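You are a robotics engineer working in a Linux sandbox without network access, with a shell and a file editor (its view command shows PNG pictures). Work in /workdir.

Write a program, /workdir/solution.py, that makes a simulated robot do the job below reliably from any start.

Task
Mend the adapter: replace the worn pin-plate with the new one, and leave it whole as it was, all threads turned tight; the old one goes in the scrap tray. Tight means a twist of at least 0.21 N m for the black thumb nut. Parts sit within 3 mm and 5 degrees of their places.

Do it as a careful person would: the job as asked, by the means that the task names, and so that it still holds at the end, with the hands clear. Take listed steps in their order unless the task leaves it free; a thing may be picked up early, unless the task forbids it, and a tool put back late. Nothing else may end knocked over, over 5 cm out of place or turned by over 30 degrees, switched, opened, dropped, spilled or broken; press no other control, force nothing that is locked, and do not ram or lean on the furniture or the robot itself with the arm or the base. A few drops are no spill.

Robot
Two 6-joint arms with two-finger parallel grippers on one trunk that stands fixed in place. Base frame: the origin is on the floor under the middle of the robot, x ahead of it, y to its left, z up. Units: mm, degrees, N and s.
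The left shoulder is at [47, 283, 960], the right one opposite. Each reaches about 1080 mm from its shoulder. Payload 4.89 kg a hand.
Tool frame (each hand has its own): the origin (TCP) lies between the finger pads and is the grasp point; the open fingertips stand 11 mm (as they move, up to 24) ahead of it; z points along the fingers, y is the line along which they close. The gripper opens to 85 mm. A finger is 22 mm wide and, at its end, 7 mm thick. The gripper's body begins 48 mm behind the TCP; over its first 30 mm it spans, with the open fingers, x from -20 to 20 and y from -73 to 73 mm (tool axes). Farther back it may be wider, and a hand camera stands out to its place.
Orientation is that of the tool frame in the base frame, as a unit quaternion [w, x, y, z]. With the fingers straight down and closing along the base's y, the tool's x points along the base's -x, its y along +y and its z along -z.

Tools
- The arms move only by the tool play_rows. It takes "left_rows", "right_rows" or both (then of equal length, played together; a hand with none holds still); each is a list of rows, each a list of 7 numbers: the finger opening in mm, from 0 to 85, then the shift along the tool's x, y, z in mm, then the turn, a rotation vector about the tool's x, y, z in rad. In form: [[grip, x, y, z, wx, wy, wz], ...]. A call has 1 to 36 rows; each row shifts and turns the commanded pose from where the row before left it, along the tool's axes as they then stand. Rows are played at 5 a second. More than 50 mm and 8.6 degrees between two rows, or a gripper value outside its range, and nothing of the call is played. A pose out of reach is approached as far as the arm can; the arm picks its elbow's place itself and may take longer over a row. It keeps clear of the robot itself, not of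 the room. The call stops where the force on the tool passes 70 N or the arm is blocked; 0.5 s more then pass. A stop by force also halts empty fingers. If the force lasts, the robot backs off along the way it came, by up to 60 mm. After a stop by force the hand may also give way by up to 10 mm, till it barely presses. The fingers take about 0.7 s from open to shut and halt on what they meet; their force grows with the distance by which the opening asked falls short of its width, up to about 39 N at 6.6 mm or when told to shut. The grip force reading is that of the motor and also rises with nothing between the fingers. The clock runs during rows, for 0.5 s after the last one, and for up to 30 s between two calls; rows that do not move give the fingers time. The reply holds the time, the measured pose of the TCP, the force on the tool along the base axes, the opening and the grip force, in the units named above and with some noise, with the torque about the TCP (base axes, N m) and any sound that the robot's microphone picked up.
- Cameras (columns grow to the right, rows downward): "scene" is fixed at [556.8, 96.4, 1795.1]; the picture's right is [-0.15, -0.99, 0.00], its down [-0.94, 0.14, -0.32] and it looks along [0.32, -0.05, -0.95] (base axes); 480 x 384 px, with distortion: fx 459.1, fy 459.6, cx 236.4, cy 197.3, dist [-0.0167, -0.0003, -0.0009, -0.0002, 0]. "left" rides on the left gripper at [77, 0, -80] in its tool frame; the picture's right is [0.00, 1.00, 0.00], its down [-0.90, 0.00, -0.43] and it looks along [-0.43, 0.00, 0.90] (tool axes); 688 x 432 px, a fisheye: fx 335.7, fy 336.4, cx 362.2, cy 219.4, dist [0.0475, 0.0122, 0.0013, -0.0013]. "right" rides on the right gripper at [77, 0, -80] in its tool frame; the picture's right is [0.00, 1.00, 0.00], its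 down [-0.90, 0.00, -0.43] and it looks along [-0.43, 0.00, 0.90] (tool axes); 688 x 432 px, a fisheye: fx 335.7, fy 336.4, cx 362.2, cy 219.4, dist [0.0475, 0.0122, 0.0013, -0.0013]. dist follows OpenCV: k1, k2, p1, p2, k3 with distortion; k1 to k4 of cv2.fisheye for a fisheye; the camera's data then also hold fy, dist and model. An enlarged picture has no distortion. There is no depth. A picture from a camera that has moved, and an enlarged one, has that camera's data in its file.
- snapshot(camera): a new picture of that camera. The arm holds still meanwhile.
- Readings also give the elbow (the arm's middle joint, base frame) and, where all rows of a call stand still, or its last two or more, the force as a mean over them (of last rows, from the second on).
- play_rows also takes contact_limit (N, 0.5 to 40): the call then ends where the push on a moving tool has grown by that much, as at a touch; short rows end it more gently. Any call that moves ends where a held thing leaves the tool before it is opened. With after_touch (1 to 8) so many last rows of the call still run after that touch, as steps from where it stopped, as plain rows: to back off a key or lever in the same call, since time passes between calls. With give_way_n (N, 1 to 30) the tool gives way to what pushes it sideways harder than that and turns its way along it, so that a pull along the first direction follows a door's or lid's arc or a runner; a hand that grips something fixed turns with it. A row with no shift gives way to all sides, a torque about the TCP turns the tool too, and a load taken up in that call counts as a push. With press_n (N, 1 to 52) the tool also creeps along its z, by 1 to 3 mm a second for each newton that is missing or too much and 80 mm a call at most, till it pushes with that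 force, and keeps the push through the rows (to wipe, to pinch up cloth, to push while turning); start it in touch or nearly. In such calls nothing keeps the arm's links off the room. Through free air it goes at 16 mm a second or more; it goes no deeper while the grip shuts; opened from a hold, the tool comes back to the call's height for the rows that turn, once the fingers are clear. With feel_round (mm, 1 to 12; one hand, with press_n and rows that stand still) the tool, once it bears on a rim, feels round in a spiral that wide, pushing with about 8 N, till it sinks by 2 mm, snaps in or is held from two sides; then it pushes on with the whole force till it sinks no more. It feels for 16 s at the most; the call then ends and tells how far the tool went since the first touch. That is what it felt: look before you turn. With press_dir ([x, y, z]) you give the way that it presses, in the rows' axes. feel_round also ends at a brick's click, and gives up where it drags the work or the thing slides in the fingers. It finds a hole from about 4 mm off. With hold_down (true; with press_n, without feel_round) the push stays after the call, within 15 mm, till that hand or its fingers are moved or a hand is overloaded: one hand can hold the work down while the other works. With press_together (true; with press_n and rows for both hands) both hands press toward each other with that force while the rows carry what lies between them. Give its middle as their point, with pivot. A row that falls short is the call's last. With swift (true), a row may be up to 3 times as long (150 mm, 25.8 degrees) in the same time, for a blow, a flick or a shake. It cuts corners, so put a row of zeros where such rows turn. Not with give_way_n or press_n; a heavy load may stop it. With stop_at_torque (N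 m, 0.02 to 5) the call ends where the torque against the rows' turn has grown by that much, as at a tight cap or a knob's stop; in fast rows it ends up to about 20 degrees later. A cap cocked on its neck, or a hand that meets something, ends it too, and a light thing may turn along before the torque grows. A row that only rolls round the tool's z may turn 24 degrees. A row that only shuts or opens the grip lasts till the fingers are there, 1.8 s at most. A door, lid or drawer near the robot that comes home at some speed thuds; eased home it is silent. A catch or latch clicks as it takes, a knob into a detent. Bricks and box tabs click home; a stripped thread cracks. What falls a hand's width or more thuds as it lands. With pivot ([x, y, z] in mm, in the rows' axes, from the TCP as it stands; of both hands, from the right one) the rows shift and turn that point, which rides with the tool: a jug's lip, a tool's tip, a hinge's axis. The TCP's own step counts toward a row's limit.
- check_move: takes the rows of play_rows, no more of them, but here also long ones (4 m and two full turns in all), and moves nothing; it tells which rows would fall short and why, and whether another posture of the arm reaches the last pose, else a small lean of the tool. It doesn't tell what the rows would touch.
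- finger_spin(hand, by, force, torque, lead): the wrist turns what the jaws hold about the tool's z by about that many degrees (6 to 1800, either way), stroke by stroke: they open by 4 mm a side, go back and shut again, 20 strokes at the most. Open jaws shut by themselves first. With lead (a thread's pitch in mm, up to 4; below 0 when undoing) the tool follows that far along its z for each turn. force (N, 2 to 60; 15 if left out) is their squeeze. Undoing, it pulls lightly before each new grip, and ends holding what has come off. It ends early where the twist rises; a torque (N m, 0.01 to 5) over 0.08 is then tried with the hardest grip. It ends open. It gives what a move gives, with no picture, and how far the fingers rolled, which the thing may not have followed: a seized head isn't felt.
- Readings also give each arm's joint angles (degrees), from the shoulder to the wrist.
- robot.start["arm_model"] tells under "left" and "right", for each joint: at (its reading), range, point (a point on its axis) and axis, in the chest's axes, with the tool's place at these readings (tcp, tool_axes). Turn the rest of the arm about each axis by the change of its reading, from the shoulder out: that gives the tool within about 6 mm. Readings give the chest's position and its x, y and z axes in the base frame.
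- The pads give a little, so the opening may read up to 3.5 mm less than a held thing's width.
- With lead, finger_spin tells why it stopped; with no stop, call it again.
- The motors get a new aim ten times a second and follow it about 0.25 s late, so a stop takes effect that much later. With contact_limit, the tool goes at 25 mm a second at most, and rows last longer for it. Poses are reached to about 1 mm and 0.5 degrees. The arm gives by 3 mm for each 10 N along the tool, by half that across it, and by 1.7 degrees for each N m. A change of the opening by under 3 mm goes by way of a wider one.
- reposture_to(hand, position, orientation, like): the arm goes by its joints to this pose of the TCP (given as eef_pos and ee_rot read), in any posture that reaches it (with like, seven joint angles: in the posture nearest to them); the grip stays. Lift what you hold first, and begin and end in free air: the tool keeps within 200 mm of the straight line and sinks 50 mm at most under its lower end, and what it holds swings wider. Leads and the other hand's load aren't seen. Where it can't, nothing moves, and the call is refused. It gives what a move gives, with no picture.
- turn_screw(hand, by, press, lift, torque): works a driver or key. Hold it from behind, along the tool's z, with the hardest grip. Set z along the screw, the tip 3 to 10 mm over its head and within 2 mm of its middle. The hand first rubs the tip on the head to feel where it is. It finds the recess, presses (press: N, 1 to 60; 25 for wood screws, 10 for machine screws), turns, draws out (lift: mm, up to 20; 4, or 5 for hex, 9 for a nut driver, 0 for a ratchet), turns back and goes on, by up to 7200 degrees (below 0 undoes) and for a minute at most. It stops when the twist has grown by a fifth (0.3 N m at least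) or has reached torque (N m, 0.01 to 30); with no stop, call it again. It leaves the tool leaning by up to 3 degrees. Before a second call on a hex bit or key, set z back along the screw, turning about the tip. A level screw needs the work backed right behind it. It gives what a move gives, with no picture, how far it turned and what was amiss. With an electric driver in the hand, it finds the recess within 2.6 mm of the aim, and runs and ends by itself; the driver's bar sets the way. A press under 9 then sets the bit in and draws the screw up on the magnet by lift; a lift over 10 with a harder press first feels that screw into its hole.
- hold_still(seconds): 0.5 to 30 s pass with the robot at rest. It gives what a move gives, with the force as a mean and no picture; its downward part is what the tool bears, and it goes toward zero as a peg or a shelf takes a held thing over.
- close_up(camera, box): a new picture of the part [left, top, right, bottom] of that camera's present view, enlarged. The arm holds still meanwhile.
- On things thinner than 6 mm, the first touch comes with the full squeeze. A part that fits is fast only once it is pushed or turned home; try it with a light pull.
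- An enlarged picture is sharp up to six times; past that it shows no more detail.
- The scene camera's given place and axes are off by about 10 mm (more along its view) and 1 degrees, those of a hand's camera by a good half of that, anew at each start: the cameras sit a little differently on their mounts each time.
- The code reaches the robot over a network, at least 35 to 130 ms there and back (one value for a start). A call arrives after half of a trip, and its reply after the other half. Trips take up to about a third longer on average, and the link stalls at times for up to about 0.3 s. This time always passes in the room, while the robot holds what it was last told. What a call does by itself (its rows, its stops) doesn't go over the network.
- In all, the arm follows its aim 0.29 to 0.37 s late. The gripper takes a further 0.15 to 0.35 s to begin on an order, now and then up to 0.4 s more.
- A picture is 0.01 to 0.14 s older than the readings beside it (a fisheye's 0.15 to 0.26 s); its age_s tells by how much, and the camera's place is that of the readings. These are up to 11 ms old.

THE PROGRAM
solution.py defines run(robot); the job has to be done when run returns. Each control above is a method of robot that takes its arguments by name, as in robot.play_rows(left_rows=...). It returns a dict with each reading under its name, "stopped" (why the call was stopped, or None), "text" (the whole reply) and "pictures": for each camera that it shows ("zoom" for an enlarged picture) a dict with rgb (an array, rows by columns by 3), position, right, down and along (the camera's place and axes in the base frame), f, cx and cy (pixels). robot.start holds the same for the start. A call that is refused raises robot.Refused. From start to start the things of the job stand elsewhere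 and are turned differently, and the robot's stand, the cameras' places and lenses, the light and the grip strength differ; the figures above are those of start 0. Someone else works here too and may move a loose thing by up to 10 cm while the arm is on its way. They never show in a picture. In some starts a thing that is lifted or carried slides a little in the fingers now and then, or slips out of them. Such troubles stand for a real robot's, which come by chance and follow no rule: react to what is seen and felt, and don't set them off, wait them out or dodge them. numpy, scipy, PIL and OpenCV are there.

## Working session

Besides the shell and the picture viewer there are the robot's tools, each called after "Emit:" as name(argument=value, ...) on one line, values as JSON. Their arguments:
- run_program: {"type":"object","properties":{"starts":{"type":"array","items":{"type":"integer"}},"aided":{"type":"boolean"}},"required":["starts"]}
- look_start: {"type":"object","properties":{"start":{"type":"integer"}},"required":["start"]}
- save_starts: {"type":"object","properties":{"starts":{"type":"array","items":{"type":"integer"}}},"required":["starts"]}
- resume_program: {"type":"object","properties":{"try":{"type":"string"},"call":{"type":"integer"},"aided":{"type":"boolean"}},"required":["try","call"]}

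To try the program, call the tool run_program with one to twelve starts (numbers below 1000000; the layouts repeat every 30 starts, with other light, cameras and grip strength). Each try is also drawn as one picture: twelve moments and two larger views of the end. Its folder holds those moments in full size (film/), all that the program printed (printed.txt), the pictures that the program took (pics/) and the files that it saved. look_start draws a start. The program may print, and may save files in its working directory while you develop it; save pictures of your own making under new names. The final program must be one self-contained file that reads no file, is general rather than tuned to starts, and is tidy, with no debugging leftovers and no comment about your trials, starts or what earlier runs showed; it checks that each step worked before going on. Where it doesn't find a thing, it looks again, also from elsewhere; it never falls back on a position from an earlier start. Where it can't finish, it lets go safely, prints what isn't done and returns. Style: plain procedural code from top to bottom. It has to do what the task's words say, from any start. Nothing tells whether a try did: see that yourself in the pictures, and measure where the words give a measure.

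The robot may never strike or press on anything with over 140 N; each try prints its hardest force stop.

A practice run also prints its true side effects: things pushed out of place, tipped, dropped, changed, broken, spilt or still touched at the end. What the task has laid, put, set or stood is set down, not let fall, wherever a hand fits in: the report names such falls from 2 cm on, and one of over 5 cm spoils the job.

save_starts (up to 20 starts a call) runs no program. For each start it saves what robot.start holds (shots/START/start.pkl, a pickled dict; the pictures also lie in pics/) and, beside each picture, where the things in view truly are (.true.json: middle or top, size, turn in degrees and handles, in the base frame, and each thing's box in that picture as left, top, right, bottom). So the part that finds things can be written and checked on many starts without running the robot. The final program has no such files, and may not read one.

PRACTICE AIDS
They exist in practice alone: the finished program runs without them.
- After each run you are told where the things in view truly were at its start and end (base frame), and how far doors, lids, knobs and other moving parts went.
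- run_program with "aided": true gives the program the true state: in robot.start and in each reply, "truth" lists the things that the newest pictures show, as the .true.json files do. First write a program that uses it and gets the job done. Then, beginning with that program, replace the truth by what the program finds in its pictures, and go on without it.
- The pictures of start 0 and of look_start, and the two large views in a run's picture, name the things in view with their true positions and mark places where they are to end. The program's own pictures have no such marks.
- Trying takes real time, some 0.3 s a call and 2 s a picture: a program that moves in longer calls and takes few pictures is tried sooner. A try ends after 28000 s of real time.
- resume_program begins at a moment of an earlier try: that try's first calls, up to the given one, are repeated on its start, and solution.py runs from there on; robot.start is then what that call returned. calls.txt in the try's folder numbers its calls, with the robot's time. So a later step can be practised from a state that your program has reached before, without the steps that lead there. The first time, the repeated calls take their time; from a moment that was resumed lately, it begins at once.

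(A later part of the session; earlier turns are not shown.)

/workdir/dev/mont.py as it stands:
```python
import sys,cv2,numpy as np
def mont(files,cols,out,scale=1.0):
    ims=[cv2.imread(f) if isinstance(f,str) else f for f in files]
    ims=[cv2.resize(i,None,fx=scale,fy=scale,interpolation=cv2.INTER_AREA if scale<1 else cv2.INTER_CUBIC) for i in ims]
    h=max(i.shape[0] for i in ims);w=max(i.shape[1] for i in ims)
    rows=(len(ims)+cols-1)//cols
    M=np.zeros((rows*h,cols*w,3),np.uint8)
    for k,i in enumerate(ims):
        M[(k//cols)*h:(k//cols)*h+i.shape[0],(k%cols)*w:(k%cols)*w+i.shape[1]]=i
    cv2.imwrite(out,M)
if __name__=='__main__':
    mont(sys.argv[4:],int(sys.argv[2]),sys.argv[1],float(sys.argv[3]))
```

```bash
cd /workdir && cat > dev/mp.py <<'E'
import sys,pickle,cv2,numpy as np
sys.path.insert(0,'dev')
from mont import mont
d=sys.argv[1]; ims=[]
for n in sys.argv[5:]:
    p=pickle.load(open(f'{d}/{n}.pkl','rb')); im=np.ascontiguousarray(p['rgb'][...,::-1]); im=cv2.convertScaleAbs(im,alpha=1.5); cv2.putText(im,n,(5,25),0,0.8,(0,255,255),2); ims.append(im)
mont(ims,int(sys.argv[3]),sys.argv[2],float(sys.argv[4]))
E
python3 dev/mp.py runs/006_start0 dev/m1.png 3 0.8 br0 br1 br2 g0 g0b g0c g1 g2 g3;  python3 dev/mp.py runs/006_start0 dev/m2.png 3 0.8 w0 w2 nut_off49 b0 b1 nut_tab49 b2 b3
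python3 -c "
import pickle
for n in 'w3 b0 b1 b2 b3'.split():
    p=pickle.load(open(f'runs/006_start0/{n}.pkl','rb')); print(n,p['read']['left_eef_pos'],p['read']['left_ft_force'],[(t['centre'],t['yaw']) for t in p['truth'] if t['name']=='adapter base'])
"
```

```text
w3 [688.8, -119.9, 821.8] [-0.5, -0.3, 0.1] [([883.0, 105.0, 798.0], -90.0)]
b0 [885.3, 104.4, 845.1] [-0.3, -1.6, 0.8] [([917.0, 136.0, 798.0], -65.0)]
b1 [885.8, 103.6, 845.5] [0.0, 0.3, -0.2] [([917.0, 136.0, 798.0], -65.0)]
b2 [830.6, 160.2, 815.7] [0.0, -0.4, 0.1] [([917.0, 136.0, 798.0], -65.0)]
b3 [831.2, 50.4, 815.4] [0.1, 0.0, 0.5] [([917.0, 136.0, 798.0], -65.0)]
```

View /workdir/dev/m1.png

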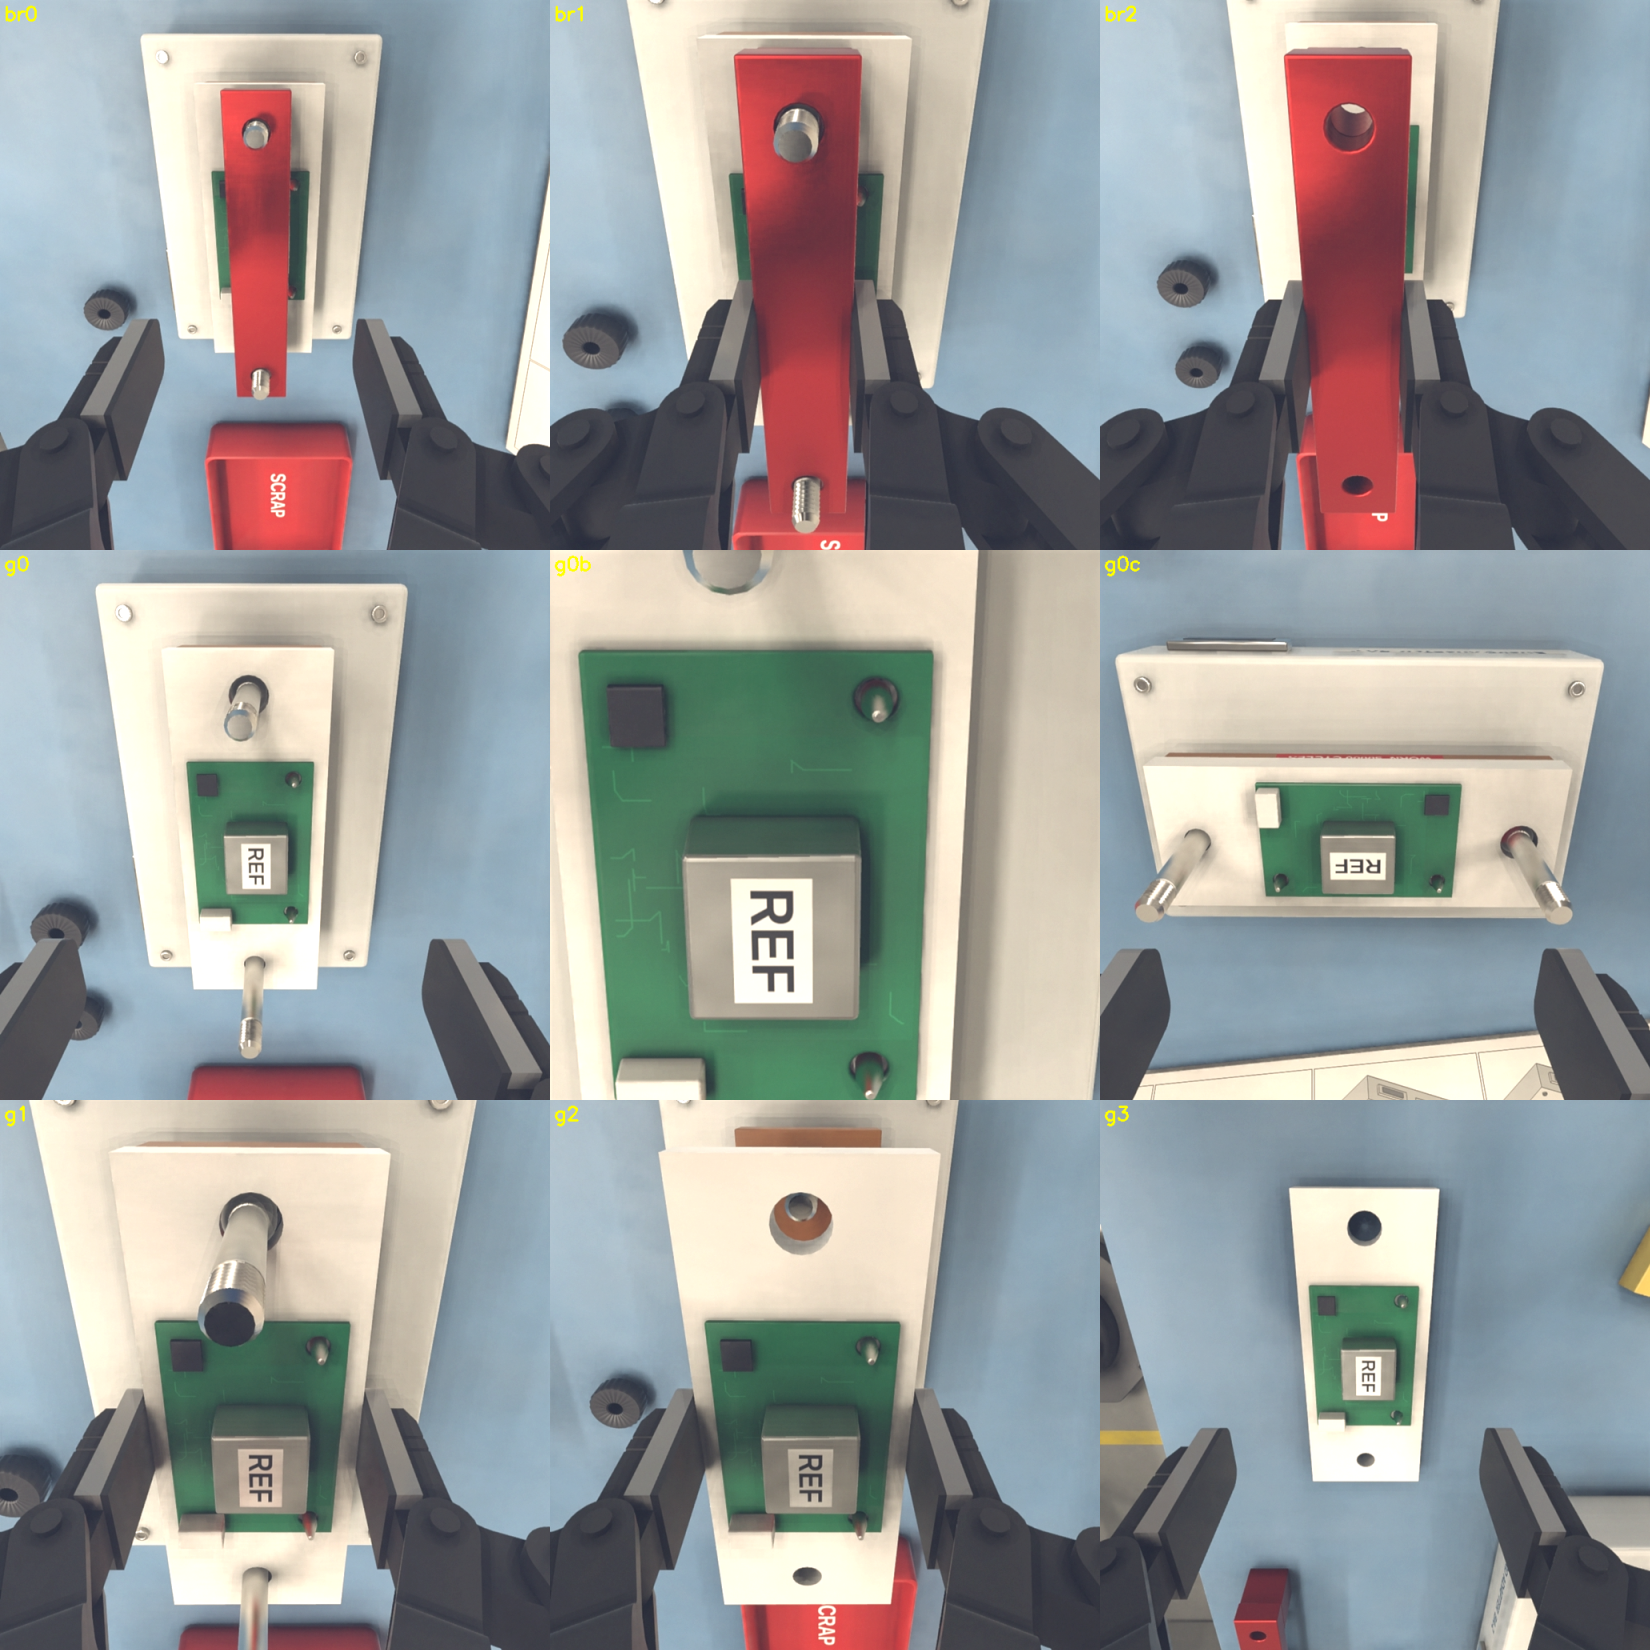

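View /workdir/dev/m2.png

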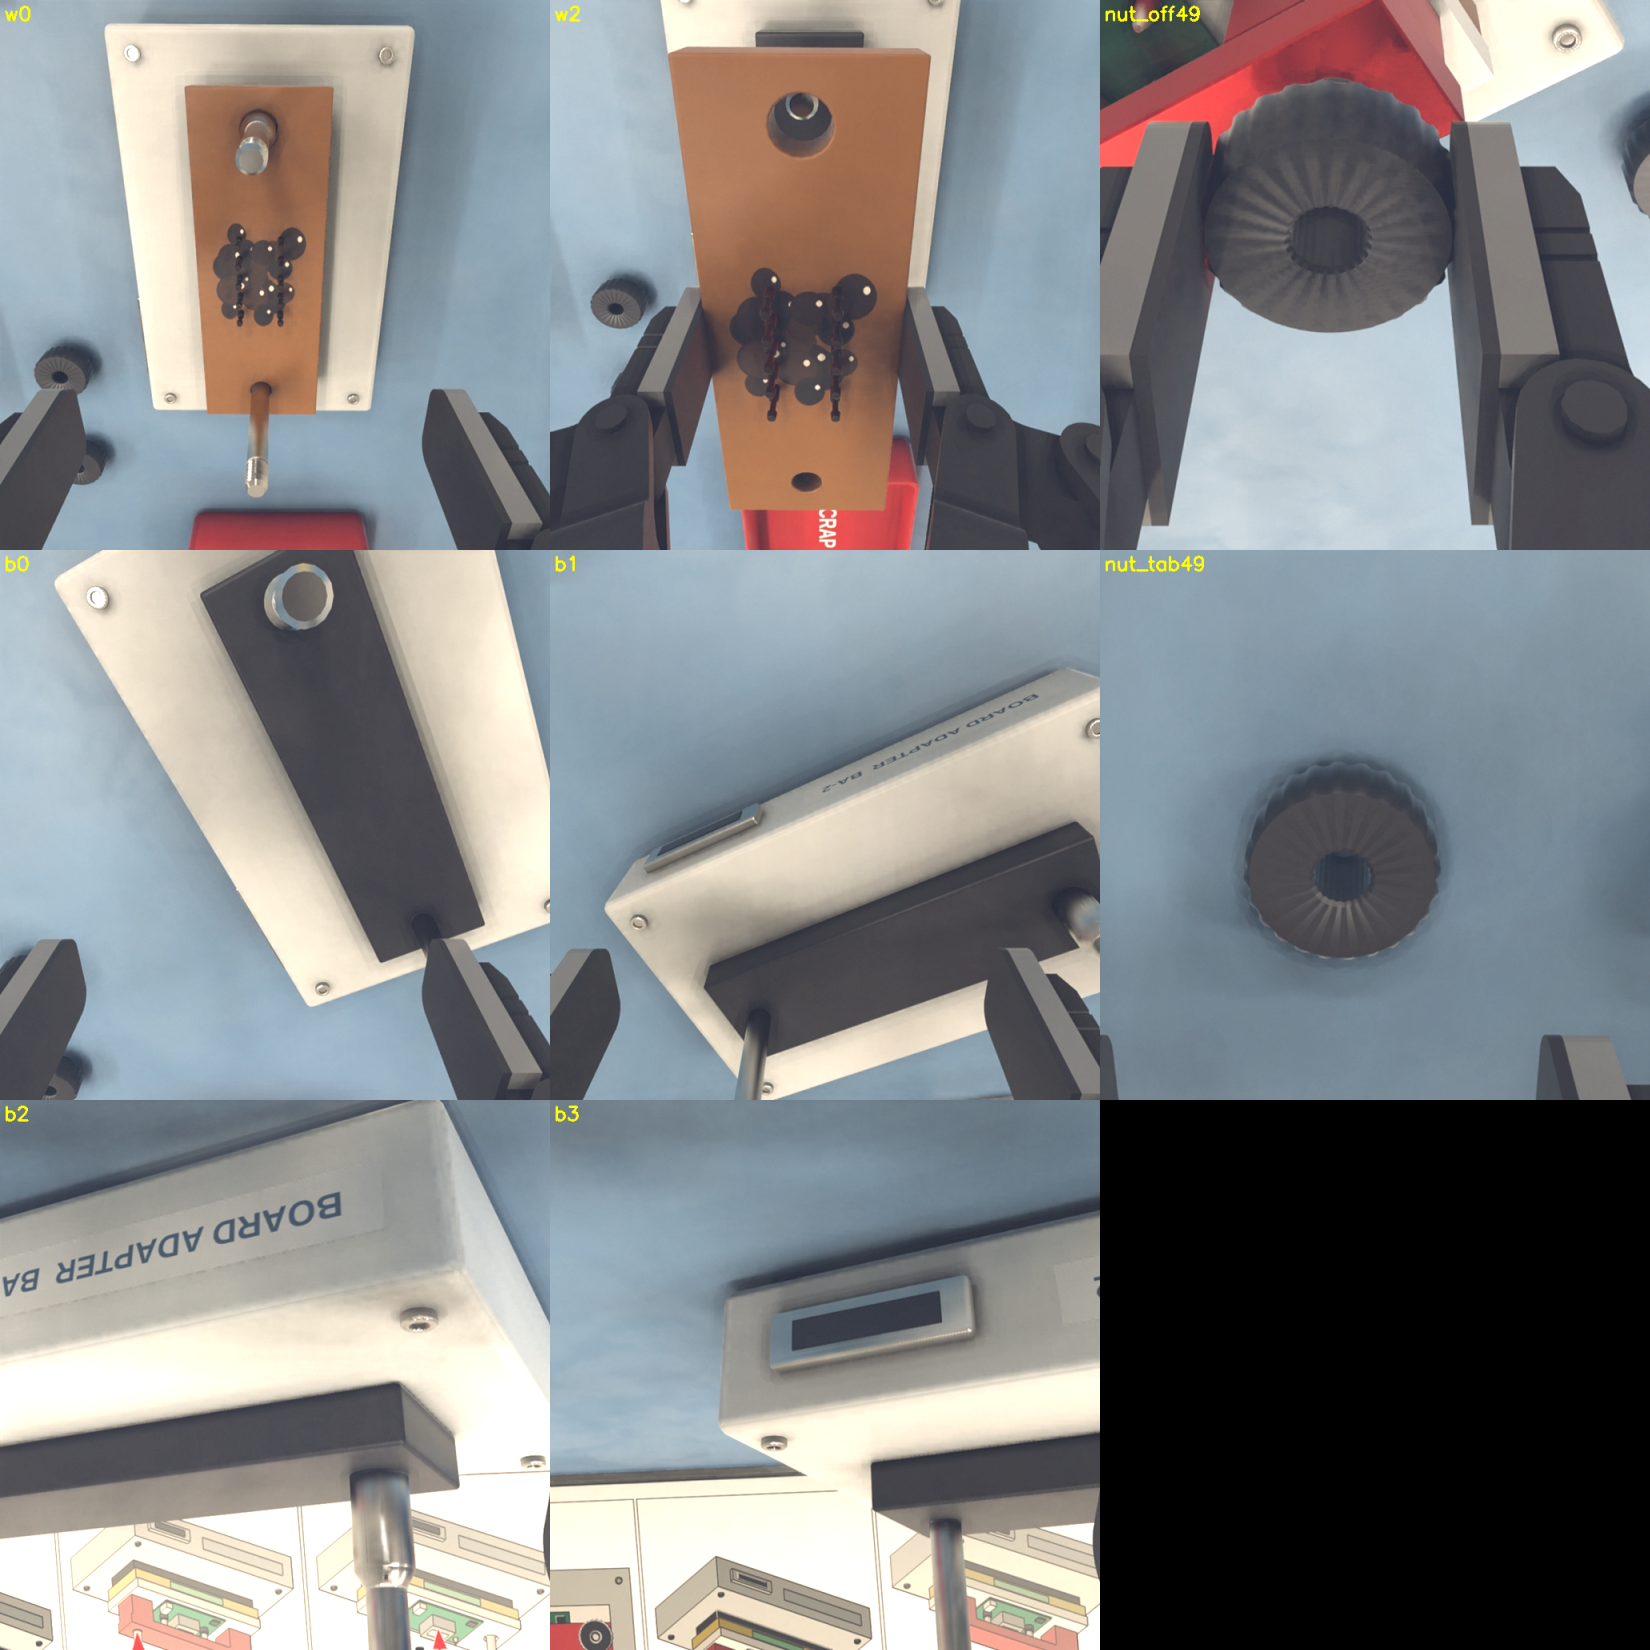

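```bash
cd /workdir && cat > dev/cols.py <<'E'
import json,pickle,numpy as np,cv2
from scipy.spatial.transform import Rotation as Rot
def proj(p,P):
    R=np.array([p['right'],p['down'],p['along']]); X=(np.atleast_2d(P)-p['position'])@R.T
    r=np.hypot(X[:,0],X[:,1]); 
    if p.get('model')=='fisheye':
        t=np.arctan2(r,X[:,2]); k=p['dist']; s=t*(1+k[0]*t**2+k[1]*t**4+k[2]*t**6+k[3]*t**8)/r
    else:
        q=(r/X[:,2])**2;k=p['dist']; s=(1+k[0]*q+k[1]*q*q)/X[:,2]
    return np.c_[p['cx']+p['f']*X[:,0]*s,p['cy']+p['fy']*X[:,1]*s]
for s in range(30):
    d=pickle.load(open(f'shots/{s}/start.pkl','rb'))
    th={t['name']:t for t in json.load(open(f'shots/{s}/pics/000_scene.true.json'))['things']}
    a=np.array(th['red hold-down bridge']['centre'])
    out=[]
    for c in ['scene','left','right']:
        p=d['pictures'][c]
        g=np.array([[a[0]+x,a[1]+y,740] for x in range(-180,0,10) for y in range(-300,400,20)])
        uv=proj(p,g).round().astype(int); ok=(uv[:,0]>=0)&(uv[:,1]>=0)&(uv[:,0]<p['rgb'].shape[1])&(uv[:,1]<p['rgb'].shape[0])
        out.append(np.median(p['rgb'][uv[ok,1],uv[ok,0]],0).astype(int))
    p=d['pictures']['left']; q=d['left_ee_rot']; R=Rot.from_quat([*q[1:],q[0]]).as_matrix()
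    print(s,*out,'finger',np.median(p['rgb'][410:430,120:150].reshape(-1,3),0),np.round(R.T@(p['position']-d['left_eef_pos']),1),np.round(R.T@p['along'],3),p['cx'],p['cy'])
E
python3 dev/cols.py; python3 dev/mont.py dev/m1.png 3 0.7 $(for s in 3 7 8 9 16 17 23 25 29; do echo shots/$s/pics/000_left.png; done)
```

```text
0 [ 92 105 115] [106 123 134] [ 98 112 124] finger [45. 45. 50.] [ 76.5   1.  -80.1] [-0.431  0.001  0.903] 362.2 219.4
1 [ 78  93 106] [111 130 147] [100 119 136] finger [39. 42. 52.] [ 78.   -0.2 -79.9] [-0.431  0.001  0.902] 362.2 219.4
2 [101 127 152] [114 144 174] [142 169 198] finger [51. 54. 62.] [ 76.5  -0.9 -80.3] [-0.43   0.002  0.903] 362.2 219.4
3 [ 81 103 128] [ 94 117 136] [ 94 117 140] finger [35. 38. 46.] [ 76.1  -1.  -80.5] [-0.428  0.     0.904] 362.2 219.4
4 [ 90 107 120] [103 122 135] [108 129 149] finger [51. 52. 58.] [ 75.8  -0.8 -80.4] [-0.43   0.     0.903] 362.2 219.4
5 [ 96 113 126] [109 132 151] [107 117 127] finger [36. 39. 48.] [ 77.   -1.1 -80. ] [-0.433  0.     0.902] 362.2 219.4
6 [ 89 101 111] [118 134 150] [ 99 112 121] finger [39.  40.  49.5] [ 78.   -0.9 -80.3] [-0.43  -0.     0.903] 362.2 219.4
7 [130 109 101] [ 97 110 122] [ 91 107 119] finger [43. 43. 49.] [ 76.9   1.3 -80.5] [-0.43  -0.001  0.903] 362.2 219.4
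8 [110 135 148] [129 151 164] [126 155 174] finger [38. 39. 46.] [ 78.    0.2 -80.2] [-0.431 -0.001  0.902] 362.2 219.4
9 [ 69  87 101] [122 148 170] [110 129 146] finger [42. 45. 56.] [ 78.1  -0.1 -80.2] [-0.431  0.     0.902] 362.2 219.4
10 [105 127 142] [120 146 164] [106 127 143] finger [54. 57. 66.] [ 75.9   0.2 -80.2] [-0.43   0.002  0.903] 362.2 219.4
11 [102 121 132] [119 145 161] [113 138 154] finger [41. 44. 50.] [ 78.4  -0.2 -80.3] [-0.429  0.     0.903] 362.2 219.4
12 [107 124 131] [155 184 200] [134 163 177] finger [57. 60. 66.] [ 76.1   0.4 -79.9] [-0.432  0.001  0.902] 362.2 219.4
13 [105 122 135] [105 125 140] [131 146 160] finger [35. 37. 46.] [ 78.4   0.6 -80.1] [-0.429  0.002  0.903] 362.2 219.4
14 [ 77  88 100] [101 115 127] [104 121 134] finger [32. 34. 43.] [ 77.3  -1.3 -80.4] [-0.43  -0.     0.903] 362.2 219.4
15 [101 117 127] [108 133 145] [100 118 131] finger [37. 40. 47.] [ 75.9  -0.9 -80.2] [-0.43   0.001  0.903] 362.2 219.4
16 [ 79  97 111] [ 93 116 135] [112 133 149] finger [33. 37. 47.] [ 76.8  -1.  -80.3] [-0.432 -0.002  0.902] 362.2 219.4
17 [79 90 89] [103 123 145] [ 89 118 148] finger [53. 53. 59.] [ 76.6   1.2 -80.3] [-0.431  0.001  0.902] 362.2 219.4
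18 [103 123 134] [ 97 114 116] [100 121 133] finger [32. 32. 35.] [ 76.4   1.  -80.4] [-0.43   0.001  0.903] 362.2 219.4
19 [ 89 101 109] [102 117 132] [113 130 142] finger [41. 42. 51.] [ 75.7   0.2 -80. ] [-0.43   0.001  0.903] 362.2 219.4
20 [ 90 105 116] [102 124 143] [ 95 117 134] finger [40. 43. 52.] [ 74.    0.6 -76. ] [-0.43   0.     0.903] 362.2 219.4
21 [ 96 117 132] [117 138 155] [104 128 146] finger [46. 48. 57.] [ 76.4  -1.  -80.4] [-0.43  -0.     0.903] 362.2 219.4
22 [ 99 120 133] [120 142 159] [ 96 117 131] finger [54. 56. 61.] [ 75.9   0.2 -80.4] [-0.431  0.002  0.902] 362.2 219.4
23 [ 80 100 121] [ 89 114 136] [ 90 112 131] finger [30. 33. 43.] [ 75.6   0.6 -80.6] [-0.43  -0.     0.903] 362.2 219.4
24 [ 95 115 133] [ 92 107 117] [ 99 127 147] finger [32. 32. 37.] [ 76.9  -1.1 -80.2] [-0.43   0.     0.903] 362.2 219.4
25 [ 78  91 103] [119 138 151] [100 122 141] finger [43. 44. 52.] [ 75.9  -0.1 -80.2] [-0.429  0.     0.903] 362.2 219.4
26 [ 84 104 119] [104 123 138] [107 125 137] finger [34. 37. 48.] [ 77.4  -1.  -80.3] [-0.432 -0.     0.902] 362.2 219.4
27 [ 84 101 113] [116 140 158] [ 97 118 136] finger [70. 72. 79.] [ 75.8  -1.  -80. ] [-0.431 -0.     0.902] 362.2 219.4
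28 [ 90 108 127] [ 99 120 139] [ 89 110 128] finger [36. 38. 46.] [ 78.   -0.7 -80.3] [-0.43  -0.002  0.903] 362.2 219.4
29 [ 86  98 108] [ 90 114 134] [ 95 121 145] finger [32. 36. 48.] [ 75.2  -0.4 -79. ] [-0.429  0.     0.903] 362.2 219.4
```

View /workdir/dev/m1.png

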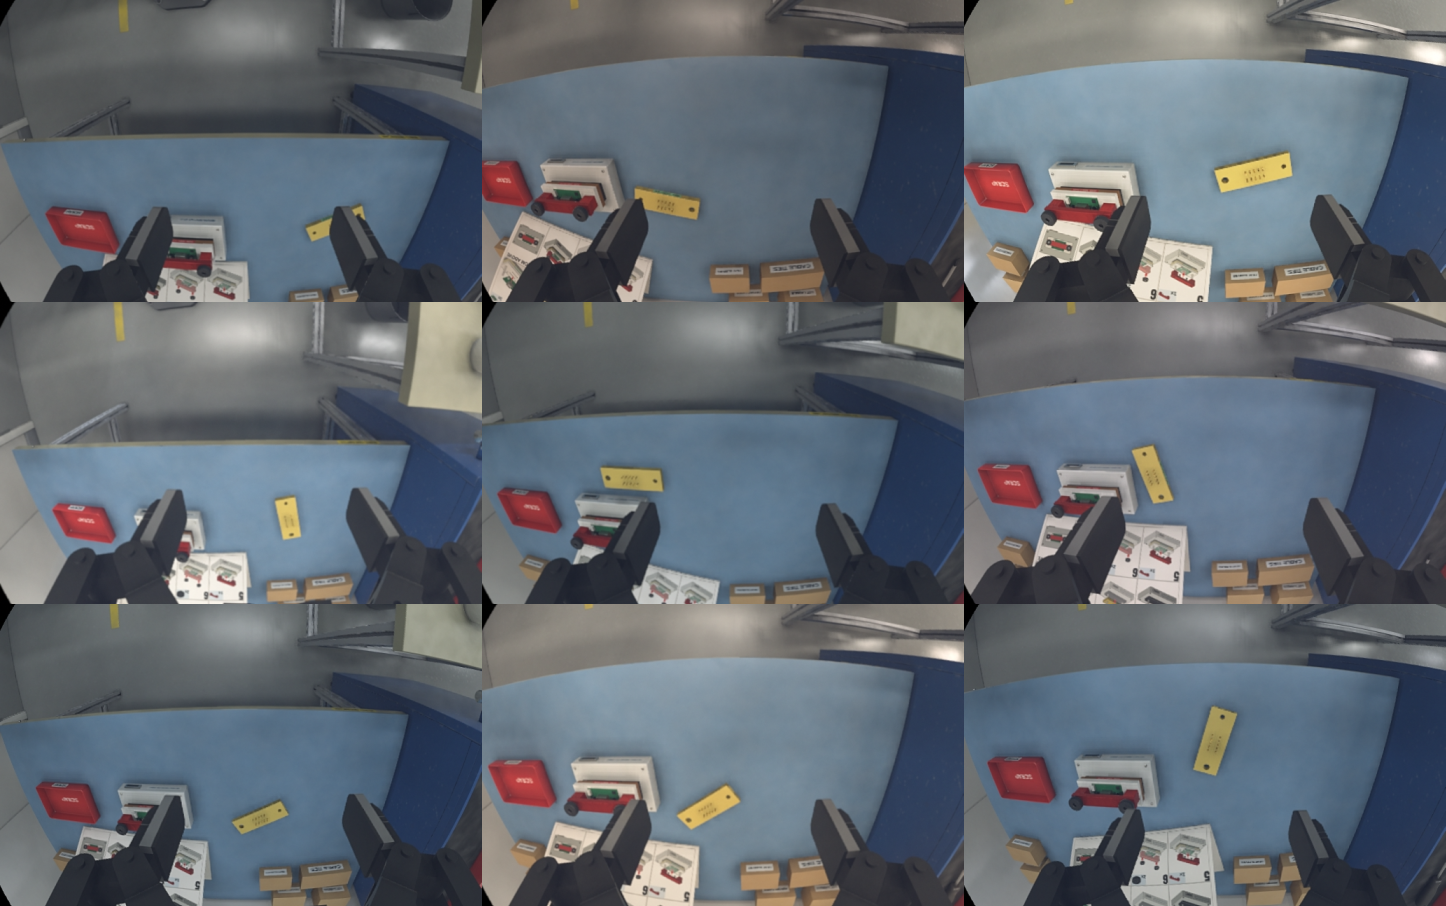

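```bash
cd /workdir && python3 -c "
import pickle,numpy as np
from scipy.spatial.transform import Rotation as Rot
for d,ns in (('004_start0','v0 v1 v2 v3 v4 v5 n0_z n1_z'),('006_start0','br0 br1 br2 br3 g0 g0c g1 g3 w3 b2 b3')):
  for n in ns.split():
    p=pickle.load(open(f'runs/{d}/{n}.pkl','rb')); r=p['read']; q=r['left_ee_rot']; R=Rot.from_quat([*q[1:],q[0]]).as_matrix()
    C=np.array([p['right'],p['down'],p['along']]).T
    print(n,r['left_eef_pos'],round(np.degrees(np.arctan2(R[1,0],R[0,0]))),np.round(R.T@(p['position']-r['left_eef_pos']),1),np.round(p['position']-r['left_eef_pos']-R@[77,0,-80],1),np.round(Rot.from_matrix(R.T@C).as_euler('ZXY',degrees=True),2))
"
```

```text
v0 [870.7, 104.4, 940.5] 180 [ 76.3   1.2 -80.3] [0.7 1.2 0.3] [ 9.005e+01 -2.549e+01  6.000e-02]
v1 [859.6, 105.0, 940.0] 135 [ 77.2   1.5 -80.3] [1.  1.2 0.3] [ 9.003e+01 -2.543e+01 -5.000e-02]
v2 [860.1, 84.4, 939.9] 90 [ 78.2   0.6 -80.1] [0.6 1.2 0.1] [ 90.03 -25.46   0.12]
v3 [860.2, 124.1, 939.2] -90 [ 75.7  -0.7 -80.6] [0.7 1.3 0.6] [ 9.002e+01 -2.552e+01 -5.000e-02]
v4 [859.4, 105.0, 940.3] -135 [ 75.4   0.2 -80.2] [1.  1.3 0.2] [ 9.016e+01 -2.556e+01  9.000e-02]
v5 [860.0, 105.1, 899.8] -180 [ 76.2   1.4 -80.1] [0.8 1.4 0.1] [ 9.007e+01 -2.553e+01 -3.000e-02]
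n0_z [884.6, 161.2, 900.2] 180 [ 76.3   1.1 -79.9] [ 0.7  1.1 -0.1] [ 8.995e+01 -2.551e+01  1.000e-02]
n1_z [884.8, 160.8, 871.2] 180 [ 76.2   1.2 -80.1] [0.8 1.2 0.1] [ 8.996e+01 -2.552e+01 -1.000e-02]
br0 [886.3, 104.0, 904.2] 90 [ 78.2   0.8 -80.3] [0.8 1.2 0.3] [ 8.996e+01 -2.539e+01  1.000e-02]
br1 [885.2, 104.4, 851.6] 90 [ 78.2   0.9 -80.4] [0.9 1.2 0.4] [ 8.993e+01 -2.541e+01 -2.000e-02]
br2 [884.8, 104.1, 901.7] 90 [ 78.    0.6 -80.5] [0.6 1.  0.5] [ 8.989e+01 -2.542e+01 -3.000e-02]
br3 [692.8, 59.5, 838.9] 90 [ 77.8   0.6 -80.5] [0.6 0.8 0.5] [ 8.998e+01 -2.538e+01 -1.000e-02]
g0 [888.2, 106.6, 888.6] 90 [ 78.    0.8 -80.3] [0.8 1.  0.3] [ 8.998e+01 -2.541e+01  1.000e-02]
g0c [886.0, 104.9, 889.8] -180 [ 76.4   1.4 -80.5] [0.6 1.4 0.5] [ 9.008e+01 -2.554e+01  8.000e-02]
g1 [885.5, 104.5, 822.6] 90 [ 78.2   0.8 -80.4] [0.8 1.2 0.4] [ 9.010e+01 -2.539e+01  5.000e-02]
g3 [749.2, 279.8, 821.4] 90 [ 77.9   0.5 -80.2] [0.5 0.9 0.2] [ 8.996e+01 -2.537e+01  6.000e-02]
w3 [688.8, -119.9, 821.8] 90 [ 78.1   0.6 -80.3] [0.6 1.1 0.3] [ 8.995e+01 -2.539e+01 -5.000e-02]
b2 [830.6, 160.2, 815.7] 179 [ 76.    1.3 -80.1] [0.8 1.3 0.6] [ 9.004e+01 -2.542e+01 -1.000e-02]
b3 [831.2, 50.4, 815.4] 179 [ 75.9   1.2 -79.7] [1.1 1.2 0.4] [ 9.006e+01 -2.553e+01 -1.000e-02]
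```

```bash
cd /workdir && cat > dev/meas.py <<'E'
# manual geometry: calibrate with screw heads, then make ortho views
import pickle,numpy as np,cv2
from scipy.spatial.transform import Rotation as Rot
from scipy.optimize import least_squares
M0=Rot.from_euler('ZXY',[90,-25.46,0],degrees=True).as_matrix()
def load(f):
    p=pickle.load(open(f,'rb')); C=np.array([p['right'],p['down'],p['along']]).T
    p['R']=Rot.from_matrix(C@M0.T).as_matrix(); p['t']=np.array(p['position'])-[.8,1.2,.3]-p['R']@[77,0,-80]; return p
def proj(p,m,P):
    C=p['R']@M0@Rot.from_rotvec(m[3:6]).as_matrix(); e=p['t']+p['R']@(m[:3]+[77,0,-80])
    X=(np.array(P,float)-e)@C; return X[...,:2]/X[...,2:]*p['f']+[p['cx'],p['cy']]
V=[load(f'runs/004_start0/v{k}_z.pkl') for k in range(6)]
# screws: FL (x-,y+), FR, BL, BR ; pixel in 0.8 montage
obs=[(0,'FR',84.5,205),(0,'FL',442,206),(1,'FR',671-550,352),(1,'FL',911-550,108),(1,'BL',1042-550,263),(2,'FL',1305-1100,29.5),(2,'BL',1546-1100,32.5),(2,'FR',1321-1100,384),(2,'BR',1501.5-1100,384.5),
(3,'BR',79,583-550),(3,'FR',319,584.5-550),(3,'BL',125.5,937-550),(3,'FL',306,937-550),(4,'FR',713-550,657-550),(4,'FL',956.5-550,902-550),(5,'FR',1154.5-1100,801.5-550),(5,'FL',1569-1100,805.5-550)]
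sg={'FR':(-1,-1),'FL':(-1,1),'BR':(1,-1),'BL':(1,1)}
nuts=[(0,-1,101.5,388),(0,1,419.5,388),(1,1,989-550,290),(1,-1,754-550,485),(2,1,1447.5-1100,105),(2,-1,1428-1100,439),(3,-1,169,657-550),(3,1,192,992-550),(4,-1,629,838-550),(4,1,867-550,1035-550)]
def res(x):
    r=[proj(V[k],x[:6],[x[6]+sg[s][0]*x[8],x[7]+sg[s][1]*x[9],x[10]])-np.array([u,v])/0.8 for k,s,u,v in obs]
    r+=[proj(V[k],x[:6],[x[6],x[7]+56*s,860])-np.array([u,v])/0.8 for k,s,u,v in nuts]
    return np.ravel(r)
o=least_squares(res,[0,0,0,0,0,0,885,105,48,80,780]); m=o.x[:6]
def ortho(p,z,c,half,s,yaw=0):
    a=np.arange(-half[0],half[0],1/s);b=np.arange(-half[1],half[1],1/s); A,B=np.meshgrid(a,b)
    t=np.radians(yaw); U=np.array([-np.sin(t),np.cos(t),0]);W=np.array([-np.cos(t),-np.sin(t),0])
    P=np.array([c[0],c[1],z])+A[...,None]*U-B[...,None]*W
    uv=proj(p,m,P).astype(np.float32); im=cv2.convertScaleAbs(cv2.remap(p['rgb'],uv[...,0],uv[...,1],cv2.INTER_CUBIC)[...,::-1].copy(),alpha=1.4)
    for x in range(-int(half[0])//10*10,int(half[0]),10):
        for y in range(-int(half[1])//10*10,int(half[1]),10): cv2.circle(im,(int((x+half[0])*s),int((y+half[1])*s)),2 if x%50==0 and y%50==0 else 1,(255,0,255),-1)
    return im
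if __name__=='__main__':
    print(np.round(o.x,3),np.abs(o.fun).max(),o.fun.std())
    c=o.x[6:8]
    g0=load('runs/006_start0/g0.pkl'); g0c=load('runs/006_start0/g0c.pkl'); b0=load('runs/006_start0/b0.pkl')
    cv2.imwrite('dev/m1.png',np.vstack([ortho(g0,780,c,(100,65),5),ortho(g0c,813.6,c,(50,30),10),ortho(b0,790,(917+1.8,136+.85),(100,30),5,25)]))
E
python3 dev/meas.py
```

```text
[ 1.63820e+01 -7.31690e+01 -3.57070e+01  2.70000e-02  2.61000e-01
  4.30000e-02  8.82170e+02  1.10932e+02  5.55340e+01  1.01321e+02
  7.71061e+02] 547.8899760390465 83.90741717367287
```

View /workdir/dev/m1.png

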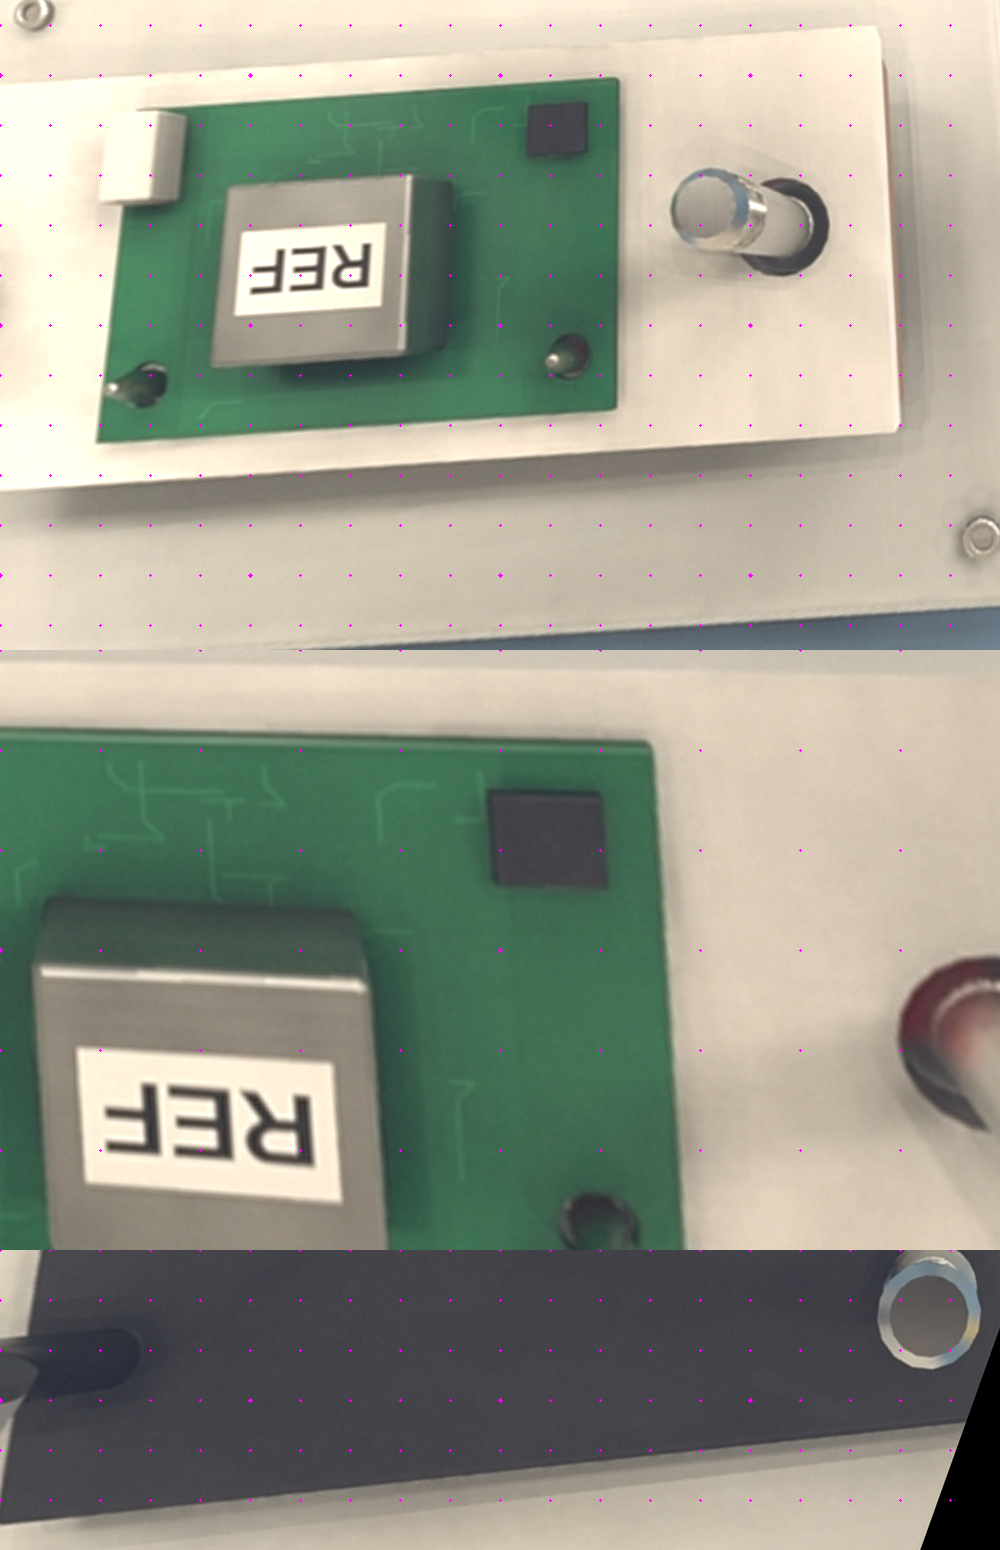

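```bash
cd /workdir && sed -i 's/(4,-1,629,838-550)/(4,-1,629-550,838-550)/' dev/meas.py && sed -i 's/^import pickle,numpy as np,cv2/import pickle,numpy as np,cv2; np.set_printoptions(suppress=True)/' dev/meas.py && python3 dev/meas.py
```

```text
[  3.737   4.101   0.128   0.01    0.009  -0.002 884.903 105.137  47.145
  80.28  779.816] 2.023098458057973 0.7532072776527504
```

View /workdir/dev/m1.png

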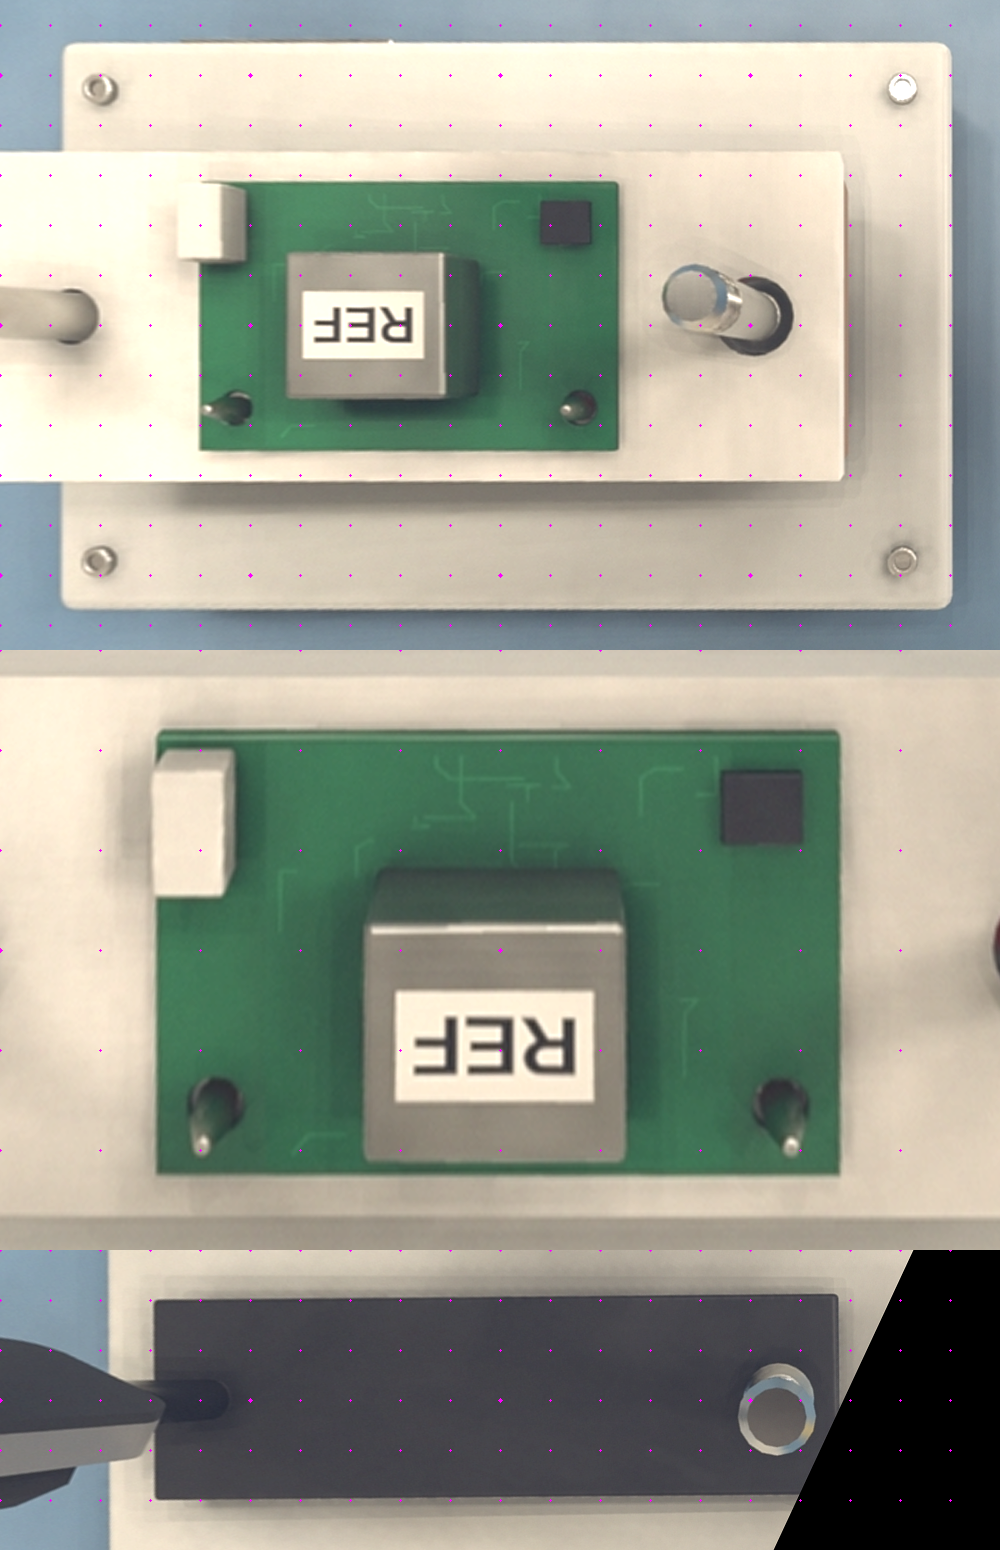

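```bash
cd /workdir && cat > dev/meas2.py <<'E'
import sys; sys.path.insert(0,'dev')
from meas import *
def ray(p,u,v):
    C=p['R']@M0@Rot.from_rotvec(m[3:6]).as_matrix(); e=p['t']+p['R']@(m[:3]+[77,0,-80])
    return e,C@[(u-p['cx'])/p['f'],(v-p['cy'])/p['f'],1]
def hit(p,u,v,ax,val):
    e,d=ray(p,u,v); return e+d*(val-e[ax])/d[ax]
def hit_tool(p,u,v,ax,val):
    e,d=ray(p,u,v); e=p['R'].T@(e-p['t']); d=p['R'].T@d; return e+d*(val-e[ax])/d[ax]
c=load('runs/003_start0/c_z.pkl')
f=lambda u,v,x:np.round(hit(c,u/1.2,(v-826)/1.2,0,x)-[885,105,740],1)
print('bridge foot',f(154,1374,873),f(241,1374,873),f(140,1455,873),f(234,1456,873),f(571,1374,873),f(657,1374,873),f(664,1455,873))
print('beam',f(130,1458,873),f(126,1498,873),f(400,1457,873),f(400,1498,873))
print('guide',f(136,1316,858),f(129,1352,858),f(675,1316,858),f(681,1352,858))
print('worn',f(146,1279,860),f(665,1279,860))
print('ped',f(166,1247,865),f(646,1247,865))
print('base',f(400,1069,828),f(400,1168,828),f(38,1168,828),f(770,1168,828))
print('nut',f(121,1560,885),f(245,1560,885),f(160,1505,885),f(222,1505,885),f(183,1519,870),f(183,1562,870),f(183,1574,885))
print('presser',f(312,1440,885),f(332,1440,885),f(321,1392,885),f(480,1440,885),f(501,1440,885))
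# held parts
for n,ox,oy,z,pts in (('br2',1100,0,894.1,[(1323,127),(1376,127),(1350,102),(1350,153),(1341,484),(1372,484),(1284,55),(1412,55),(1321,512),(1397,512)]),
   ('g2',550,1100,873.3,[(769,1223),(833,1223),(792,1576),(822,1576),(659,1153),(940,1153),(723,1604),(892,1604)]),
   ('w2',550,0,874.6,[(766,124),(835,124),(791,481),(822,481),(668,53),(930,53),(730,509),(884,509)])):
    p=load(f'runs/006_start0/{n}.pkl'); print(n,*[np.round(hit(p,(u-ox)/.8,(v-oy)/.8,2,z)[:2]-[885,105],1) for u,v in pts])
p=load('runs/006_start0/nut_tab49.pkl'); print('nut',*[np.round(hit(p,(u-1100)/.8,(v-550)/.8,2,756)[:2],1) for u,v in [(1312,876),(1371,876),(1249,876),(1437,876),(1343,792),(1343,958)]])
for n,ox,oy,pts in (('nut_off49',1100,0,[(1452,123),(1504,123),(1501,355),(1560,355),(1205,123),(1149,123)]),('g2',550,1100,[(911,1390),(929,1390),(950,1478),(974,1478)]),('w0',0,0,[(437,389),(461,389),(520,510),(548,510)]),('br2',1100,0,[(1408,281),(1423,281),(1424,375),(1449,375)])):
    p=load(f'runs/006_start0/{n}.pkl'); print(n,p['read']['left_width'],*[np.round(hit_tool(p,(u-ox)/.8,(v-oy)/.8,0,11),1) for u,v in pts])
E
python3 dev/meas2.py
```

```text
bridge foot [-12.  -67.9  72.8] [-12.  -44.5  72.9] [-12.  -68.   94.1] [-12.  -43.9  94.5] [-12.   44.7  73.2] [-12.   68.   73.3] [-12.   66.4  94.7]
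beam [-12.  -70.4  94.9] [-12.  -69.6 104.6] [-12.   -1.4  94.9] [-12.   -1.4 104.9]
guide [-27.  -70.   62.2] [-27.  -70.1  72. ] [-27.   70.3  62.7] [-27.   70.2  72.5]
worn [-25.  -70.   50.7] [-25.   70.2  51.1]
ped [-20.  -67.9  38.4] [-20.   68.2  38.8]
base [-57.   -1.3   4.8] [-57.   -1.1  36.1] [-57.  -89.2  35.9] [-57.   89.5  36.3]
nut [  0.  -72.4 117.5] [  0.  -40.9 117.7] [  0.  -64.6 104.3] [  0.  -48.3 104.4] [-15.  -53.9 110. ] [-15.  -52.5 119.6] [  0.  -56.2 120.8]
presser [  0.  -25.8  87.6] [  0.  -20.3  87.6] [  0.  -24.1  74.2] [ 0.  20.3 87.8] [ 0.  26.  87.8]
br2 [-6.1 55.5] [ 4.6 55.6] [-0.5 60.6] [-0.7 50. ] [ -5.7 -57.7] [  3.9 -57.7] [-12.8  69.4] [11.4 69.5] [-12.6 -71.9] [ 12. -72.]
g2 [-6.2 56.6] [ 7.2 56.7] [ -4.2 -57.6] [  5.3 -57.6] [-26.9  70.4] [28.  70.8] [-27.4 -71.9] [ 28.6 -72.2]
w2 [-6.9 56.4] [ 7.2 56.5] [ -4.7 -56.8] [  5.  -56.8] [-25.   70.1] [25.1 70.5] [-24.8 -71. ] [ 25.2 -70.8]
nut [769.  -54.4] [769.  -45.4] [769. -64.] [769.  -35.3] [755.1 -49.6] [783.6 -49.8]
nut_off49 29.8 [11.  14.  19.2] [11.  20.  19.2] [ 11.   15.7 -14.9] [ 11.   20.8 -14.9] [ 11.  -14.6  19.2] [ 11.  -21.   19.2]
g2 54.0 [11.  27.5 15.3] [11.  32.2 15.3] [ 11.   30.  -14.1] [ 11.   34.9 -14.1]
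w0 85.1 [11.  42.8  6.7] [11.  48.4  6.7] [ 11.   46.6 -25.3] [ 11.   51.4 -25.3]
br2 24.1 [11.  13.9 19.4] [11.  18.  19.4] [ 11.   14.8 -13.3] [ 11.   19.8 -13.3]
```

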